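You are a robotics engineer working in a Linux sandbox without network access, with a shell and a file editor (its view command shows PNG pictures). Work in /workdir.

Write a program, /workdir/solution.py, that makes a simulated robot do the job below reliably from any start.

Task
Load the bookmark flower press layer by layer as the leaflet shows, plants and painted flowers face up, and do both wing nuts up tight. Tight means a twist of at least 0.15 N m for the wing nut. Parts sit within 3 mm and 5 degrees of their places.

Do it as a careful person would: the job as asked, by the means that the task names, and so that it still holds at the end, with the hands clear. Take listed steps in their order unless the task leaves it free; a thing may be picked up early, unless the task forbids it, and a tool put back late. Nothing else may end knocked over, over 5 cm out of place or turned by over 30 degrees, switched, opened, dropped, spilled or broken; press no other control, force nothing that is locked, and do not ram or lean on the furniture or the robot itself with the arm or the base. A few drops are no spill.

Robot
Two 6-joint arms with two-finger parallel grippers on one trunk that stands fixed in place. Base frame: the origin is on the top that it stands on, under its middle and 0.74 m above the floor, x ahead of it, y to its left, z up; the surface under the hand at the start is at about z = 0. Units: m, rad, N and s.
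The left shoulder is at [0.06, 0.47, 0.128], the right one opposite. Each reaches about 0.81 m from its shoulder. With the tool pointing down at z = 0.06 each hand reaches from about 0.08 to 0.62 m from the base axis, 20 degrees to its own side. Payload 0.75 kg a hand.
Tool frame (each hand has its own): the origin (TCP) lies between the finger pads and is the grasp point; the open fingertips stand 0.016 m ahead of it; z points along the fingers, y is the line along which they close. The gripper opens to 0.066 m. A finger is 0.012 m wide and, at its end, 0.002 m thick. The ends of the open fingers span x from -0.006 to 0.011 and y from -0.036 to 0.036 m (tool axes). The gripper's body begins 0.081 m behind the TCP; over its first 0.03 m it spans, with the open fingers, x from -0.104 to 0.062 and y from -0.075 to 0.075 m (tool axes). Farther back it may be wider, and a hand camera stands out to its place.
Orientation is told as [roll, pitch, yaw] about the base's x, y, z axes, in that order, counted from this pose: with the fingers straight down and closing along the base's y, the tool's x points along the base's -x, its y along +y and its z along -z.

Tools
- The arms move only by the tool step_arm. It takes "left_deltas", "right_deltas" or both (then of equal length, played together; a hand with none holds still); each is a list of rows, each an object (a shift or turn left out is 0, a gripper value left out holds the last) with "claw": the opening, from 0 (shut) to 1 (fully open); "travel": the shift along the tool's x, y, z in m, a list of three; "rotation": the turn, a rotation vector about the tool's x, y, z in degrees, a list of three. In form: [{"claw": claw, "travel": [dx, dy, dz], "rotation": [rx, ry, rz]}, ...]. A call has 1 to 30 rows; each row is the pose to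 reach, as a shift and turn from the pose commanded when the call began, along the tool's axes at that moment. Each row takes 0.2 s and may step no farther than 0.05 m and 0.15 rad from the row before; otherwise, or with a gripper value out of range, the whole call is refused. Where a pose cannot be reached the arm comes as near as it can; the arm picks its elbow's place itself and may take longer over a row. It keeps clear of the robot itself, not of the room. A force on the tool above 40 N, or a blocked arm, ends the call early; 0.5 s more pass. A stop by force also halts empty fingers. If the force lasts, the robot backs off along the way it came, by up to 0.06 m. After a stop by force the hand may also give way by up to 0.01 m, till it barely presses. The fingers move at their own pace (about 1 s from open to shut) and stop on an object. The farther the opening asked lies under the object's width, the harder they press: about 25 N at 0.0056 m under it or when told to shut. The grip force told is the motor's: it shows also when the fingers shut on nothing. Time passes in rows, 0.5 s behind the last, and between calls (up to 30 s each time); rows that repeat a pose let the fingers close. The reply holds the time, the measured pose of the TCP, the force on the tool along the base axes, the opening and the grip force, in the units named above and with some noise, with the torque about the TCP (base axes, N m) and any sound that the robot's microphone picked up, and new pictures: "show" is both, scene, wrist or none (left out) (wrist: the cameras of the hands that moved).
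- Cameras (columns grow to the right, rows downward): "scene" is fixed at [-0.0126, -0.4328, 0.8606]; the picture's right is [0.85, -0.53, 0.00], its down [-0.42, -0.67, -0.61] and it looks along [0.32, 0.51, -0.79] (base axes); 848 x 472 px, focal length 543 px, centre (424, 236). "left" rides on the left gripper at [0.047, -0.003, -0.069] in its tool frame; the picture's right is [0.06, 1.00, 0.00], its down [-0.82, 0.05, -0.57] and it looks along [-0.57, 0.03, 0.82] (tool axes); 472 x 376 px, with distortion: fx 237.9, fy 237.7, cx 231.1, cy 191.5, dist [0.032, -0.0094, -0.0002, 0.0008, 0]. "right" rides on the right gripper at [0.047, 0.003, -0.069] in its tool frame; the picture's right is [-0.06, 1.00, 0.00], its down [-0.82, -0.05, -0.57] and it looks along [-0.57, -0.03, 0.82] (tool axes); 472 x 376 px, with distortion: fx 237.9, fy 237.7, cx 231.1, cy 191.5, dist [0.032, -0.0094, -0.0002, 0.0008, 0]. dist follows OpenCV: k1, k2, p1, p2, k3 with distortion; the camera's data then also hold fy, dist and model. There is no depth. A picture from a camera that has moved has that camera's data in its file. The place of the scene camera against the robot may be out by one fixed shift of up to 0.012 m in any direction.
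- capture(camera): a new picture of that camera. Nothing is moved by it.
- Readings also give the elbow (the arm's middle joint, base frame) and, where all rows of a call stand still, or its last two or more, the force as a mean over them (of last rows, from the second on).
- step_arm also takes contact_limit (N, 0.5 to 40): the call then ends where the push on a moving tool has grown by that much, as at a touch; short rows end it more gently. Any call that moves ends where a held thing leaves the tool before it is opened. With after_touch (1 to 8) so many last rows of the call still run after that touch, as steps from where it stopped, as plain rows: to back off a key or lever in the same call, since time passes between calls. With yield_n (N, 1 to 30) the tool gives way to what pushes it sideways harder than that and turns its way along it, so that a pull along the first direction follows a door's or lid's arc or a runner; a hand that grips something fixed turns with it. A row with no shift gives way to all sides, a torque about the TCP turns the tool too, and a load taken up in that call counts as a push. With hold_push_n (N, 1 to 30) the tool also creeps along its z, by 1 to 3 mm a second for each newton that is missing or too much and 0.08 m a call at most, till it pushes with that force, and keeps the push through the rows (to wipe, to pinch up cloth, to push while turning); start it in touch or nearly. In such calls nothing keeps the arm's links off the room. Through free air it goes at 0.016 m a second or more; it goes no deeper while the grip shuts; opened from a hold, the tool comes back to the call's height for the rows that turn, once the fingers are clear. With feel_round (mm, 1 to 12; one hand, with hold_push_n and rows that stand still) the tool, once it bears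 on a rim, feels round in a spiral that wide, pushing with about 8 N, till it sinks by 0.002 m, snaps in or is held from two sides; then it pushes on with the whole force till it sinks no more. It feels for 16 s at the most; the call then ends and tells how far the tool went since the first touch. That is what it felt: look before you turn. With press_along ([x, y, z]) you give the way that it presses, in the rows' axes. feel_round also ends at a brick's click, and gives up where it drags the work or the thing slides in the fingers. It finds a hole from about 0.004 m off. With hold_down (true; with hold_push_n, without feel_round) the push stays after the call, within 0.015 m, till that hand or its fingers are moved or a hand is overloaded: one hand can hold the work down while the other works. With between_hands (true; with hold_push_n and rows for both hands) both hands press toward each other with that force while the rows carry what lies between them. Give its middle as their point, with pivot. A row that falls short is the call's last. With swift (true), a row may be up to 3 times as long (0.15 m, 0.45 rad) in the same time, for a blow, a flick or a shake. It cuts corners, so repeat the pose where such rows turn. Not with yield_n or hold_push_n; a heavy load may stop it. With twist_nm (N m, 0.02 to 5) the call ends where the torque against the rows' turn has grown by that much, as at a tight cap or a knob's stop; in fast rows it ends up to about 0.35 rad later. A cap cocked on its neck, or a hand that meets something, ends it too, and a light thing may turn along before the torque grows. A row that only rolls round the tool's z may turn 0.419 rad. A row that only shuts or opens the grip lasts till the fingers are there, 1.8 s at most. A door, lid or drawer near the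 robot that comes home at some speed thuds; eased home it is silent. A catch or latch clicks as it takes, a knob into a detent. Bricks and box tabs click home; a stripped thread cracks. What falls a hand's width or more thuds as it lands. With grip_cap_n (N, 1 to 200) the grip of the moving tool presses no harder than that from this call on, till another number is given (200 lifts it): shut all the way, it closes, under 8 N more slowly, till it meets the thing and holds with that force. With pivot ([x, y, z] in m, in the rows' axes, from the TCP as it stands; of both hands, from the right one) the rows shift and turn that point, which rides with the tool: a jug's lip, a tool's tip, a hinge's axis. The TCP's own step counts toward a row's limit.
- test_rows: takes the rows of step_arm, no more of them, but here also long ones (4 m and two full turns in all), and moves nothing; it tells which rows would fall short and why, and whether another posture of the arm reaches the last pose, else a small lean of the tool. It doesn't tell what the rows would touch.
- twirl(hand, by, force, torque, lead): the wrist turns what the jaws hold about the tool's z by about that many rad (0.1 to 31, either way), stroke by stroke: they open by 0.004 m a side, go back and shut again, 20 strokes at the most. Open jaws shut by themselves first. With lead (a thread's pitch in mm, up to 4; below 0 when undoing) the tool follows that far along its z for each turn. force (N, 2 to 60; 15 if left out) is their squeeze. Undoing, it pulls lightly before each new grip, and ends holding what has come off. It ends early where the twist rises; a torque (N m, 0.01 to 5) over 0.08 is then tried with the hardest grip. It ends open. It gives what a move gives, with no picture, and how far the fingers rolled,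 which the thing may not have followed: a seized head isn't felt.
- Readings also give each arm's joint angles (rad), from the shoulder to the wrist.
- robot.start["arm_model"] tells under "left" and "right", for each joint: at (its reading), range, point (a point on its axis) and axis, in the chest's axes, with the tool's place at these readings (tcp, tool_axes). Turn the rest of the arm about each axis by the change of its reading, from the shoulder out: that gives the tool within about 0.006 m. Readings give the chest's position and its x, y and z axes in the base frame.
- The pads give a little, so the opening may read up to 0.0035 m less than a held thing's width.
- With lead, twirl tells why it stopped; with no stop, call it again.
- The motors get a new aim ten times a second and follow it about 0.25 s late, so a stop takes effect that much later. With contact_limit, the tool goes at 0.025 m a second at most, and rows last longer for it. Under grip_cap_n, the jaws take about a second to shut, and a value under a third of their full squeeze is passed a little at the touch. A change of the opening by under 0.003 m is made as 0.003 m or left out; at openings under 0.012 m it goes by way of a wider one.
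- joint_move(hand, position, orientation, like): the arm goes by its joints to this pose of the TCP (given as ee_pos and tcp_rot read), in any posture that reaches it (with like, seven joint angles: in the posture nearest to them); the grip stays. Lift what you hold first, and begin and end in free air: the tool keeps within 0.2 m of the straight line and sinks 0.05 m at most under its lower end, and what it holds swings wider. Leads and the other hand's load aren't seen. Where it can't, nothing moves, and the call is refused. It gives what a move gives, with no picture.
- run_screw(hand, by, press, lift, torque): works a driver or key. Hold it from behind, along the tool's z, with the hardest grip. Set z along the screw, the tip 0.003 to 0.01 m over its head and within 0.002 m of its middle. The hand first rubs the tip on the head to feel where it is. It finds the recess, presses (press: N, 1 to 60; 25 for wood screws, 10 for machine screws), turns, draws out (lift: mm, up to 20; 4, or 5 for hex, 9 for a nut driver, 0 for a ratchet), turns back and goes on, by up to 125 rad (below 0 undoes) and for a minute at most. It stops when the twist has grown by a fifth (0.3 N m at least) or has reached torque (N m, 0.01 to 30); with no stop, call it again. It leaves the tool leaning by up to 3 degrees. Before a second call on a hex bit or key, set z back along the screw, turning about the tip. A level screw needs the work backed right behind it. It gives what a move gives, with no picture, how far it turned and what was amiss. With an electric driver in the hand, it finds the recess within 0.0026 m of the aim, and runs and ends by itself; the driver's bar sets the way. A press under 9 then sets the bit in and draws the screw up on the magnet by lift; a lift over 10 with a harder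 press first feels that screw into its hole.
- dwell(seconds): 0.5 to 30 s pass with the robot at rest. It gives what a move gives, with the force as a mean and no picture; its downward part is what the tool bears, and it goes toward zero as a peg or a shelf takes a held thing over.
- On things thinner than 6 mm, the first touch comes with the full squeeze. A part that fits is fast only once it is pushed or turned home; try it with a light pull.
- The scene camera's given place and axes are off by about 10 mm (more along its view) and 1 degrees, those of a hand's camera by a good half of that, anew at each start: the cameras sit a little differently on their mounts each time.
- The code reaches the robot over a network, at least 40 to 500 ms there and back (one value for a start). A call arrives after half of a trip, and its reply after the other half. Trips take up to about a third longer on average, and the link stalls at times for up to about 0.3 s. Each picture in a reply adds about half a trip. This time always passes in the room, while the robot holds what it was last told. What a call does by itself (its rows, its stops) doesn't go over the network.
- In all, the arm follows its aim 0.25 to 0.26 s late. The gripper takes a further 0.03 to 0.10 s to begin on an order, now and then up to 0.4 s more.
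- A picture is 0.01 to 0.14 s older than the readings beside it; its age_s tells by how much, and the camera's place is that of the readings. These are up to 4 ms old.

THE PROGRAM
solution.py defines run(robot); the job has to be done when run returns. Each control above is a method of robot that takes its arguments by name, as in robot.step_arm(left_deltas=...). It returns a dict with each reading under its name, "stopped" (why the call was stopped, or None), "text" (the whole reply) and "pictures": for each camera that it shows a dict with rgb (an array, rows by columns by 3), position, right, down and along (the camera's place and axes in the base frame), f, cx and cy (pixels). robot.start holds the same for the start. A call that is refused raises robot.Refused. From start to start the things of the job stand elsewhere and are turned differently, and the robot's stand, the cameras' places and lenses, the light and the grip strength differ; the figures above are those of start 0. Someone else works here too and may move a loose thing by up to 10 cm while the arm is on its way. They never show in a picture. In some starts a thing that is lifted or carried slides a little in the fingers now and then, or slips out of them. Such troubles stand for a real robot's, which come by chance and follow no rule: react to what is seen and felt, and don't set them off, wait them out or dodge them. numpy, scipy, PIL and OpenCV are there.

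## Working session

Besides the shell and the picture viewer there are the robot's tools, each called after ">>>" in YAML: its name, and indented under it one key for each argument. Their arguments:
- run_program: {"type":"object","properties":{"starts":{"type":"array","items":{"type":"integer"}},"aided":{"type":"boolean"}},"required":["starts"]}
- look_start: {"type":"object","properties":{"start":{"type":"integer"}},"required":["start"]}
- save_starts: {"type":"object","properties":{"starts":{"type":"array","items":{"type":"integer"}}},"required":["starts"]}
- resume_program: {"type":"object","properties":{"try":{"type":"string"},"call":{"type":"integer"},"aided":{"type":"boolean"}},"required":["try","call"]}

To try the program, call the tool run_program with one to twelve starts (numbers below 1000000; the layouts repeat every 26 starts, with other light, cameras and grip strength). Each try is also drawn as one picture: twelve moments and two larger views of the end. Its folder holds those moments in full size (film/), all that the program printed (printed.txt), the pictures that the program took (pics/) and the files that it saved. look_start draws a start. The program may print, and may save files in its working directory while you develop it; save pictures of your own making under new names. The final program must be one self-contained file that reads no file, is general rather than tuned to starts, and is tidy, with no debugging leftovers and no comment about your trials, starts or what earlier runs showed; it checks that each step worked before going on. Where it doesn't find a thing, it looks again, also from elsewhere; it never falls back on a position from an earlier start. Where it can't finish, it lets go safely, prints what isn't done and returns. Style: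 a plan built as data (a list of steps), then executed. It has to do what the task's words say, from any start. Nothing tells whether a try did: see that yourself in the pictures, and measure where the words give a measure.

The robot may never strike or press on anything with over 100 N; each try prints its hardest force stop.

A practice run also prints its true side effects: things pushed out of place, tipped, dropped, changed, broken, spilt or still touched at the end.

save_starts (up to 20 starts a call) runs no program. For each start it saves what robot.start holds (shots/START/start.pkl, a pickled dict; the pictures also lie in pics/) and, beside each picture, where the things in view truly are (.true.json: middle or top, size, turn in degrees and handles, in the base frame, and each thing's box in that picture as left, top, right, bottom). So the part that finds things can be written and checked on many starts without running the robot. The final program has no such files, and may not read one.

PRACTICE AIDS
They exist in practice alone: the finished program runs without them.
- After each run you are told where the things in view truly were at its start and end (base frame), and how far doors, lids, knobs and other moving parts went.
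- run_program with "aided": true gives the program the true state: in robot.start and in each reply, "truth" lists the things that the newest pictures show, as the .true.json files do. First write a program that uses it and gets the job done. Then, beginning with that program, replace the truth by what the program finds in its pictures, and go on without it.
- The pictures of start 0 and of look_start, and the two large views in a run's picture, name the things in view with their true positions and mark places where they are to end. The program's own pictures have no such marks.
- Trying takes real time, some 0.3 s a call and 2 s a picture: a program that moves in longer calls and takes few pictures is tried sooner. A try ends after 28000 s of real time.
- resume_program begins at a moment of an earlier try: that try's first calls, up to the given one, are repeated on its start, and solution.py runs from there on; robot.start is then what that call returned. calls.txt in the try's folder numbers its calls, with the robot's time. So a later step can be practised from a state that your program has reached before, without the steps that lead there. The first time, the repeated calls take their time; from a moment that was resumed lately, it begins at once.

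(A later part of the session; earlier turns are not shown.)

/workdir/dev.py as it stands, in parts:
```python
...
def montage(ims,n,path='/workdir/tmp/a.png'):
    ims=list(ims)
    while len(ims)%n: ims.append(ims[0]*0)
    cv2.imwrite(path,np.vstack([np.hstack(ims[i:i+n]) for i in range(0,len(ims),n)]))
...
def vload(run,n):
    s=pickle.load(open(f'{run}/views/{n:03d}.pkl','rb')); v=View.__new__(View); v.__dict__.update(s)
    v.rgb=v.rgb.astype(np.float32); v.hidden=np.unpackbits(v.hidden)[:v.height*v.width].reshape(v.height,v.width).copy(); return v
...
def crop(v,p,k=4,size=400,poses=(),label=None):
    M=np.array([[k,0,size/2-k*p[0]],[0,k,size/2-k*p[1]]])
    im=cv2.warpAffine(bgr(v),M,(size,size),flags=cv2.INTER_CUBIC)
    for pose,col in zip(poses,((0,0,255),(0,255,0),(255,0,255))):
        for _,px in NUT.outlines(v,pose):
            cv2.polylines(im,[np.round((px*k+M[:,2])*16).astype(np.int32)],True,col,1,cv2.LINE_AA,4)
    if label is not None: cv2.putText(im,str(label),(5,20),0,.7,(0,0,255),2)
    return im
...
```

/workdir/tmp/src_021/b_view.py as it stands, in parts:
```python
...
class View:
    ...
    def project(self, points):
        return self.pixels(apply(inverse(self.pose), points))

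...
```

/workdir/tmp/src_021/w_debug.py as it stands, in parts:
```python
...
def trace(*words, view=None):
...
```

```bash
cd /workdir; for s in 3 5; do echo "#### $s"; awk '/test drop/{n++} n>=2' runs/022_start$s/trace.txt | grep -v "NOTE" | grep -v "TRUTH [^w]\|TRUTH wing" | sed -E 's/ n [0-9]+ surprise.*tool/ tool/; s/ +/ /g' | cut -c1-170 | head -60; done
```

```text
#### 3
c66 t0 TROUBLE test drop
c66 t0 TRUTH washer [0.26, 0.01, 0.018] -90.0 0 
c66 t0 TRUTH washer [0.273, -0.051, 0.014] -90.0 32 
c70 t167 v28 look right tool [-14.6 -46.5 139. ]
c70 t167 press [-16. -0.4] 0.95 [-14.9 -0.2] 90.16 0.73 ['0.73', '0.68', '0.70']
c70 t167 noted [('washer', [-104.0, -34.0, 10.0])]
c70 t167 in place? [-0.775 0.006 0. ] 0.19 True
c70 t167 noted [('washer', [-104.0, -34.0, 10.0])]
c71 t174 v29 look right tool [-11.9 -83.3 100.7]
c72 t176 settle 1 worst 0.38
c73 t181 pushed home [ 0.7 0.4 0.5 -1.2 0. 4.3] [1.8 3.2 4.4]
c75 t186 v30 look right tool [-13.7 -86.2 105.7]
c75 t186 in place? [-1.5 0.2 -0. ] 0.19 True
c75 t186 noted []
c76 t191 v31 look right tool [-12.6 -80.6 99.9]
c77 t192 settle 1 worst 0.72
c78 t198 pushed home [ 0.9 -0.1 0.9 2.9 -1.7 1. ] [0.3 0.9 5. ]
c80 t202 v32 look right tool [-13. -81.4 104.8]
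c80 t202 in place? [-1.4 -0.7 -0. ] 0.22 True
c81 t205 v33 look right tool [-101.8 -34.1 104.8]
c81 t205 noted [('washer', [-115.0, 25.0, 19.0])]
c82 t208 v34 look right tool [-113.6 23.4 109.4]
c82 t208 noted [('washer', [-115.0, 25.0, 19.0])]
c83 t210 v35 look right tool [-110.9 25. 54.3]
c83 t210 grasp washer right [-115.3 25. 19. ] 0.002631973111971658 held [ 3. 0. 11.] cost 1.00
c84 t212 settle 1 worst 0.81
c85 t214 settle 0 worst 2.60
c87 t216 settle 2 worst 0.40
c88 t218 gripped 0.0191 off [ 0.5 -0.2 -0.1 -3.5 4. 4.9]
c89 t220 v36 look right tool [-112.7 23.1 50.4]
c89 t220 held [-0.2 -0.3 -0. 3.7 16.8 -0. ] 0.94
c90 t224 v37 look right tool [ -8.6 -81.9 122. ]
c90 t224 held [ -0.1 -0.1 0.2 1.4 -13.8 -0.1] 0.92
c90 t224 press [-16. -0.2] 0.92 [-15.6 -0.1] 90.33 0.90 ['0.85', '0.90', '0.89']
c92 t228 v38 look right tool [-11.5 -79.7 90.5]
c92 t228 held [-0.2 -0.1 0.1 -2.9 12.3 0.2] 0.84
c94 t231 settle 2 worst 0.50
c95 t0 v39 look right tool [-13. -80.3 85.4]
c95 t0 held [ -0.1 -0.1 0.3 -0.5 -23.6 0.1] 0.84
c97 t0 v40 look right tool [-13.3 -80.5 76. ]
c97 t0 held [ 0. 0.2 0.1 -4.6 25.4 0.4] 0.84
c97 t0 entry [-0.4 0.2 -5.5] pitch -0.01 [-4.5 -5.2 1.2]
c99 t238 v41 look right tool [-14.5 -81.1 105.3]
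c99 t238 in place? [-0.174 0.392 -0. ] 0.88 True
c99 t238 press [-15.8 -0.1] 1.00 [-15.6 0.2] 90.09 0.98 ['0.98', '0.96', '0.96']
c99 t238 TRUTH washer [0.36, -0.098, 0.036] -45.0 0 
c99 t238 TRUTH washer [0.273, -0.051, 0.014] -90.0 32 
c99 t238 STATE 2 saved at call 99
c99 t238 === STEP ('lay', 'washer', 1)
c100 t241 v42 look right tool [ -40.4 -130.4 171. ]
c100 t241 noted [('washer', [-101.0, -38.0, 19.0])]
c102 t250 v43 look left tool [-103.3 -38.2 107.5]
c102 t250 noted []
c103 t253 v44 look left tool [-37.6 131.2 169.8]
c103 t253 noted []
c105 t262 v45 look right tool [ -39.7 -130.5 167.1]
c105 t262 noted [('washer', [-101.0, -38.0, 19.0])]
c107 t270 v46 look left tool [-105.6 -37.8 105.7]
c107 t270 noted []
c108 t274 v47 look left tool [-38.4 131. 168.9]
#### 5
c65 t0 TROUBLE test drop
c65 t0 TRUTH washer [0.26, 0.01, 0.018] -90.0 0 
c65 t0 TRUTH washer [0.268, -0.047, 0.015] -90.0 42 
c69 t136 v21 look right tool [-14.5 -45.5 139.3]
c69 t136 press [-15.6 -0.2] 0.95 [-15.2 -0.4] 89.92 0.62 ['0.62', '0.62', '0.62']
c69 t136 noted []
c69 t136 in place? [-0.021 -0.134 0. ] 0.28 True
c69 t136 noted []
c70 t143 v22 look right tool [-12.4 -84.5 99.6]
c71 t145 settle 1 worst 0.90
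c72 t150 pushed home [-0.7 0.8 1.5 7. -2.4 2.8] [2.2 2.6 4.7]
c74 t154 v23 look right tool [-13.2 -86.5 105.7]
c74 t154 in place? [-0.536 0.655 -0. ] 0.24 True
c74 t154 noted []
c75 t159 v24 look right tool [-13.8 -80.6 101. ]
c76 t160 settle 1 worst 0.75
c77 t166 pushed home [ 0.8 -0. 2.3 -4.2 -1. 2.7] [2.1 1.2 5. ]
c79 t170 v25 look right tool [-14.1 -82.6 104.3]
c79 t170 in place? [-0.493 -0.283 -0. ] 0.25 True
c80 t173 v26 look right tool [ -39.6 -129.5 171.2]
c80 t173 noted [('washer', [-115.0, 25.0, 19.0]), ('washer', [-107.0, -34.0, 19.0]), ('washer', [13.0, 166.0, 19.0])]
c81 t178 v27 look right tool [-104.6 -34.8 109.8]
c81 t178 noted [('washer', [-115.0, 25.0, 19.0])]
c82 t181 v28 look right tool [-112.9 24.7 108.2]
c82 t181 noted [('washer', [-115.0, 25.0, 19.0])]
c83 t183 v29 look right tool [-110. 25.6 54.4]
c83 t183 grasp washer right [-115.3 25. 19. ] 0.002284043994573652 held [ 3. -0. 11.] cost 1.00
c84 t185 settle 1 worst 0.88
c85 t186 settle 0 worst 2.67
c91 t194 settle 6 worst 0.79
c92 t196 gripped 0.0189 off [-0.1 -0.6 0.8 -5.3 -0.2 1. ]
c93 t198 v30 look right tool [-112.5 23.3 52.2]
c93 t198 held [ 0.2 -0.6 0. 2.2 8.3 -0. ] 0.98
c94 t201 v31 look right tool [-11.7 -82.7 123.4]
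c94 t201 held [ -0.2 -0. 0.3 1.4 -26.1 -0.2] 0.88
c94 t201 press [-15.5 0. ] 0.94 [-15.5 0. ] 90.24 0.87 ['0.87', '0.87', '0.87']
c96 t205 v32 look right tool [-12.4 -80.6 92. ]
c96 t205 held [-0.2 -0.1 0.3 -1.1 12.2 0.1] 0.88
c98 t208 settle 2 worst 0.61
c99 t0 v33 look right tool [-12.7 -80.1 87. ]
c99 t0 held [ 0.1 -0.2 0. -3.8 5.9 -0. ] 0.90
c101 t0 v34 look right tool [-13.1 -80.8 77.3]
c101 t0 held [-0.1 0.2 0.2 -0.4 -4.7 0. ] 0.78
c101 t0 entry [-0.1 -0.3 -5.2] pitch 0.00 [-4.5 -5.5 2. ]
c103 t214 v35 look right tool [-13.1 -81.1 105.6]
c103 t214 in place? [ 0.184 0.587 -0. ] 0.88 True
c103 t214 press [-15.3 0.4] 1.00 [-15.5 0.5] 90.26 0.98 ['0.96', '0.96', '0.98']
c103 t214 TRUTH washer [0.36, -0.097, 0.036] -32.0 0 
c103 t214 TRUTH washer [0.268, -0.047, 0.015] -90.0 42 
c103 t214 STATE 2 saved at call 103
c103 t214 === STEP ('lay', 'washer', 1)
c105 t220 v36 look left tool [ 14.9 166.1 110.1]
c105 t220 noted []
c106 t225 v37 look left tool [-40.1 129.7 167.8]
c106 t225 noted []
c108 t234 v38 look right tool [ -40.2 -129.6 169.9]
c108 t234 noted [('washer', [-107.0, -34.0, 19.0])]
c110 t242 v39 look left tool [-108.4 -34.8 105.6]
c110 t242 noted []
c111 t246 v40 look left tool [-39.4 129.7 169. ]
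```

```bash
cd /workdir; for s in 9 13; do echo "#### $s"; awk '/test drop/{n++} n>=2' runs/022_start$s/trace.txt | grep -v "NOTE\| look \|noted \[\]" | grep -v "TRUTH [^w]\|TRUTH wing" | sed -E 's/ +/ /g' | cut -c1-130 | head -75; done
```

```text
#### 9
c65 t0 TROUBLE test drop
c65 t0 TRUTH washer [0.26, 0.01, 0.018] -90.0 0 
c65 t0 TRUTH washer [0.273, -0.052, 0.013] -90.0 28 
c69 t118 press [-15.7 0.4] 0.89 [-15.4 0. ] 89.85 0.90 ['0.89', '0.90', '0.90']
c69 t118 noted [('washer', [-104.0, -36.0, 10.0])]
c69 t118 in place? [-0.463 0.207 0. ] 0.29 True
c69 t118 noted [('washer', [-104.0, -36.0, 10.0])]
c70 t125 settle 0 worst 0.65
c71 t130 pushed home [-0.2 1.7 4. 1.1 -1.1 3.7] [1.2 0.5 3.8]
c73 t133 in place? [-0.741 0.892 -0. ] 0.28 True
c75 t139 settle 1 worst 0.81
c76 t144 pushed home [ 0.1 0.7 2.6 -1. 0.1 2.1] [0.9 0.6 4.2]
c78 t147 in place? [-0.795 -0.046 -0. ] 0.32 True
c79 t150 noted [('washer', [-102.0, -36.0, 10.0]), ('washer', [-115.0, 25.0, 19.0])]
c80 t152 grasp washer right [-102.4 -37.5 13.9] 90.08293534728517 held [ 3. 0. 14.8] cost 1.16
c81 t154 settle 1 worst 0.93
c82 t155 settle 0 worst 4.03
c84 t157 settle 2 worst 0.89
c86 t160 gripped 0.0189 off [-2. 0.5 -4.1 3.6 3.6 -2.9]
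c87 t162 held [ 0.2 1.9 0.2 -0.7 -274.2 -0.1] 0.75
c88 t165 held [ -0. 0.1 0.7 -2.2 -149.2 -0.2] 0.98
c88 t165 press [-15.9 0.4] 1.00 [-15.9 0.4] 89.90 0.00 ['0.00', '0.00', '0.00']
c90 t169 held [ -0.2 -0.1 0.4 -2.7 -41.4 -0.6] 0.94
c91 t170 settle 1 worst 0.62
c92 t0 held [-0.1 0. 0.2 -2.2 -5.7 -0.5] 0.90
c94 t0 held [ 0.3 -0.2 0.1 3.2 -294.8 0.7] 0.83
c94 t0 entry [-0.2 0. -6.2] pitch 0.69 [-0.9 -1.4 2.8]
c96 t175 in place? [ 0.017 -0.212 0. ] 0.90 True
c96 t175 press [-15.8 0.3] 1.00 [-15.4 -0.1] 89.84 1.00 ['1.00', '1.00', '1.00']
c96 t175 TRUTH washer [0.26, 0.01, 0.018] -90.0 0 
c96 t175 TRUTH washer [0.36, -0.098, 0.036] -125.0 0 
c96 t175 STATE 2 saved at call 96
c96 t175 === STEP ('lay', 'washer', 1)
c98 t182 noted [('washer', [-115.0, 25.0, 19.0])]
c99 t184 grasp washer left [-115.2 24.9 19. ] 0.006295034414062691 held [ 3. 0. 11.] cost 1.00
c100 t185 settle 1 worst 0.52
c101 t186 settle 0 worst 1.32
c104 t190 settle 3 worst 0.43
c105 t191 gripped 0.0189 off [ 0. -0.2 0.1 -2.7 0.4 -1.2]
c106 t193 held [-0. -0.3 0.1 -5.2 -0.6 -0. ] 1.00
c109 t0 TROUBLE test drop
c109 t0 TRUTH washer [0.343, 0.059, 0.036] -90.0 0 
c109 t0 TRUTH washer [0.36, -0.098, 0.036] -125.0 0 
c113 t205 press [-16.1 0.6] 0.88 [-16. 0.2] 90.13 0.67 ['0.67', '0.65', '0.62']
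c113 t205 noted [('washer', [-32.0, 74.0, 36.0])]
c113 t205 in place? [0.495 0.329 0. ] 0.24 True
c113 t205 noted [('washer', [-32.0, 74.0, 36.0])]
c115 t215 noted [('washer', [-32.0, 79.0, 48.0])]
c117 t224 noted [('washer', [-32.0, 79.0, 47.0])]
c119 t234 noted [('washer', [-32.0, 79.0, 48.0])]
c121 t243 noted [('washer', [-32.0, 79.0, 47.0])]
c123 t252 noted [('washer', [-32.0, 79.0, 47.0])]
c125 t262 noted [('washer', [-32.0, 79.0, 47.0])]
c127 t271 noted [('washer', [-32.0, 79.0, 48.0])]
c128 t275 TROUBLE the washer is not where it was seen
c128 t275 TRUTH washer [0.343, 0.059, 0.036] -90.0 0 
c128 t275 TRUTH washer [0.36, -0.098, 0.036] -125.0 0 
c131 t283 press [-16.2 0.6] 0.88 [-15.7 0. ] 90.06 0.80 ['0.66', '0.74', '0.80']
c131 t283 noted [('washer', [-32.0, 74.0, 35.0])]
c131 t283 in place? [-0.022 0.423 0. ] 0.29 True
c131 t283 noted [('washer', [-32.0, 74.0, 35.0])]
c133 t294 noted [('washer', [-32.0, 79.0, 48.0])]
c135 t303 noted [('washer', [-32.0, 79.0, 46.0])]
c137 t312 noted [('washer', [-32.0, 79.0, 47.0])]
c139 t322 noted [('washer', [-32.0, 79.0, 48.0])]
c141 t331 noted [('washer', [-32.0, 80.0, 48.0])]
c143 t340 noted [('washer', [-32.0, 79.0, 48.0])]
c145 t349 noted [('washer', [-32.0, 79.0, 47.0])]
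c146 t354 TROUBLE the washer is not where it was seen
c146 t354 TRUTH washer [0.343, 0.059, 0.036] -90.0 0 
c146 t354 TRUTH washer [0.36, -0.098, 0.036] -125.0 0 
c149 t361 press [-16.1 0.6] 0.88 [-15.6 1. ] 89.97 0.76 ['0.74', '0.76', '0.64']
c149 t361 noted [('washer', [-32.0, 74.0, 35.0])]
c149 t361 in place? [-0.059 -0.413 0. ] 0.29 True
c149 t361 noted [('washer', [-32.0, 74.0, 35.0])]
#### 13
c51 t0 TROUBLE test drop
c51 t0 TRUTH washer [0.26, 0.01, 0.018] -90.0 0 
c51 t0 TRUTH washer [0.287, -0.058, 0.009] -90.0 0 
c55 t112 press [-15.4 1. ] 0.84 [-15.1 0.5] 89.92 0.80 ['0.80', '0.73', '0.77']
c55 t112 noted [('washer', [-88.0, -43.0, 10.0])]
c55 t112 in place? [-0.5 0.305 0. ] 0.25 True
c55 t112 noted [('washer', [-88.0, -43.0, 10.0])]
c57 t121 settle 1 worst 0.64
c58 t127 pushed home [ 0.6 0. 3. 4.7 -4.4 -1.8] [-0.2 -0.9 3.4]
c60 t130 in place? [-0.7 1.1 -0. ] 0.22 True
c62 t137 settle 1 worst 0.52
c63 t142 pushed home [ 0.6 0.1 2.2 -2.8 -0.8 0.4] [ 1.7 -0.1 4.9]
c65 t146 in place? [-0.821 0.163 -0. ] 0.22 True
c66 t149 noted [('washer', [-88.0, -43.0, 10.0]), ('washer', [-115.0, 25.0, 19.0])]
c67 t153 grasp washer right [-88.3 -43.4 10. ] 60.0769860865917 held [ 3. -0. 14.8] cost 1.10
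c69 t156 settle 2 worst 0.28
c70 t158 settle 0 worst 8.68
c70 t158 TROUBLE the fingers do not get down round the part
c70 t158 TRUTH washer [0.26, 0.01, 0.017] -90.0 0 
c70 t158 TRUTH washer [0.287, -0.058, 0.008] -90.0 0 
c74 t166 press [-14.7 1. ] 0.86 [-15.2 0.6] 89.79 0.85 ['0.85', '0.84', '0.84']
c74 t166 noted [('washer', [-88.0, -43.0, 10.0])]
c74 t166 in place? [1. 0.3 0. ] 0.35 True
c74 t166 noted [('washer', [-88.0, -43.0, 10.0])]
c75 t173 settle 0 worst 0.69
c76 t179 pushed home [-0.3 1.1 2.6 6. -2.3 3.5] [1.6 1. 4. ]
c78 t183 in place? [ 0.563 0.896 -0. ] 0.22 True
c78 t183 noted [('washer', [156.0, -191.0, 19.0])]
c81 t191 settle 2 worst 0.69
c82 t196 pushed home [ 0.7 0.9 1.7 -2.8 -0.5 3.2] [-0.2 0.1 4.1]
c84 t200 in place? [ 0.419 -0.016 0. ] 0.22 True
c85 t204 noted [('washer', [-88.0, -43.0, 10.0]), ('washer', [-115.0, 25.0, 19.0])]
c86 t209 grasp washer right [-88.2 -43.5 10. ] 90.12062240587206 held [ 3. -0. 14.8] cost 1.16
c87 t210 settle 1 worst 0.68
c88 t212 settle 0 worst 3.51
c90 t215 settle 2 worst 0.72
c92 t218 gripped 0.019 off [-2.5 1.1 -1.1 7.7 -1.9 7.7]
c93 t220 held [ 0.1 2.3 0.4 -4.4 0.9 0. ] 0.81
c94 t223 held [ -0.7 -0.1 1.2 2.8 -45. -0.5] 0.87
c94 t223 press [-14.6 1.2] 0.93 [-15.4 0.7] 89.95 0.90 ['0.89', '0.90', '0.87']
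c96 t227 held [ 0. -0.1 -0.2 2.3 28.1 0. ] 0.92
c97 t229 settle 1 worst 0.81
c98 t0 held [ 0.1 0. -0.1 5.1 -2.4 0. ] 0.92
c100 t0 held [ 0. -0. -0.1 3.8 -50.9 0.1] 0.79
c100 t0 entry [-0.5 -0.2 -7.3] pitch 0.06 [-5.6 -8.4 0.4]
c102 t235 in place? [-0.278 -0.072 -0. ] 0.78 True
c102 t235 press [-14.8 0.9] 0.98 [-15.8 0.5] 89.77 0.96 ['0.94', '0.94', '0.96']
c102 t235 TRUTH washer [0.26, 0.01, 0.018] -90.0 0 
c102 t235 TRUTH washer [0.359, -0.097, 0.036] -135.0 0 
c102 t235 STATE 2 saved at call 102
c102 t235 === STEP ('lay', 'washer', 1)
c104 t243 noted [('washer', [-115.0, 25.0, 19.0])]
c105 t245 grasp washer left [-115.3 24.9 19. ] 0.0011041450157597656 held [ 3. -0. 11.] cost 1.00
c107 t248 settle 2 worst 0.66
c108 t249 settle 0 worst 1.21
c112 t254 settle 4 worst 0.55
c113 t256 gripped 0.019 off [-0.2 0.3 -0.6 10.2 4.2 -1.8]
c114 t258 held [-0.2 0.4 0. -4.4 19.8 0. ] 0.98
c117 t0 TROUBLE test drop
c117 t0 TRUTH washer [0.348, 0.062, 0.036] -90.0 0 
c117 t0 TRUTH washer [0.359, -0.097, 0.036] -135.0 0 
c122 t276 press [-15.1 1.2] 0.86 [-14.8 0.5] 89.16 0.80 ['0.69', '0.80', '0.71']
c122 t276 noted [('washer', [-27.0, 77.0, 35.0])]
c122 t276 in place? [-1. 0.6 0. ] 0.19 True
c122 t276 noted [('washer', [-27.0, 77.0, 35.0])]
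c125 t289 noted [('washer', [-28.0, 82.0, 47.0])]
c127 t299 noted [('washer', [-28.0, 82.0, 48.0])]
c129 t309 noted [('washer', [-28.0, 81.0, 47.0])]
c131 t319 noted [('washer', [-28.0, 82.0, 49.0])]
c133 t329 noted [('washer', [-28.0, 81.0, 46.0])]
c135 t339 noted [('washer', [-28.0, 82.0, 47.0])]
c137 t350 noted [('washer', [-28.0, 81.0, 46.0])]
c138 t354 TROUBLE the washer is not where it was seen
c138 t354 TRUTH washer [0.348, 0.062, 0.036] -90.0 0 
c138 t354 TRUTH washer [0.359, -0.097, 0.036] -135.0 0 
```

```bash
cd /workdir; python - <<'EOF'
from dev import *
ims=[]
for r,ns,p in (('022_start3',(28,33,42,43),(-.102,-.036,.014)),('022_start5',(21,26,27,39),(-.107,-.032,.015))):
    for n in ns:
        v=vload('runs/'+r,n); ims.append(crop(v,v.project(np.array(p)),5,460,label=r[9:]+' %d'%n))
for r,n,p in (('022_start5',26,(.013,.166,.019)),('022_start13',34,(.156,-.191,.019))):
    if r[-1]=='3':
        n=int([l for l in open('runs/'+r+'/trace.txt') if l.startswith('c78 ') and ' look ' in l][0].split()[2][1:])
    v=vload('runs/'+r,n); ims.append(crop(v,v.project(np.array(p)),5,460,label=r[9:]+' %d'%n))
for c in ('c79 ','c80 '):
    n=int([l for l in open('runs/022_start9/trace.txt') if l.startswith(c) and ' look ' in l][0].split()[2][1:])
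    v=vload('runs/022_start9',n); ims.append(crop(v,v.project(np.array([-.102,-.037,.013])),5,460,label='9 %d'%n))
montage(ims,4)
EOF
```

```text
(no output)
```

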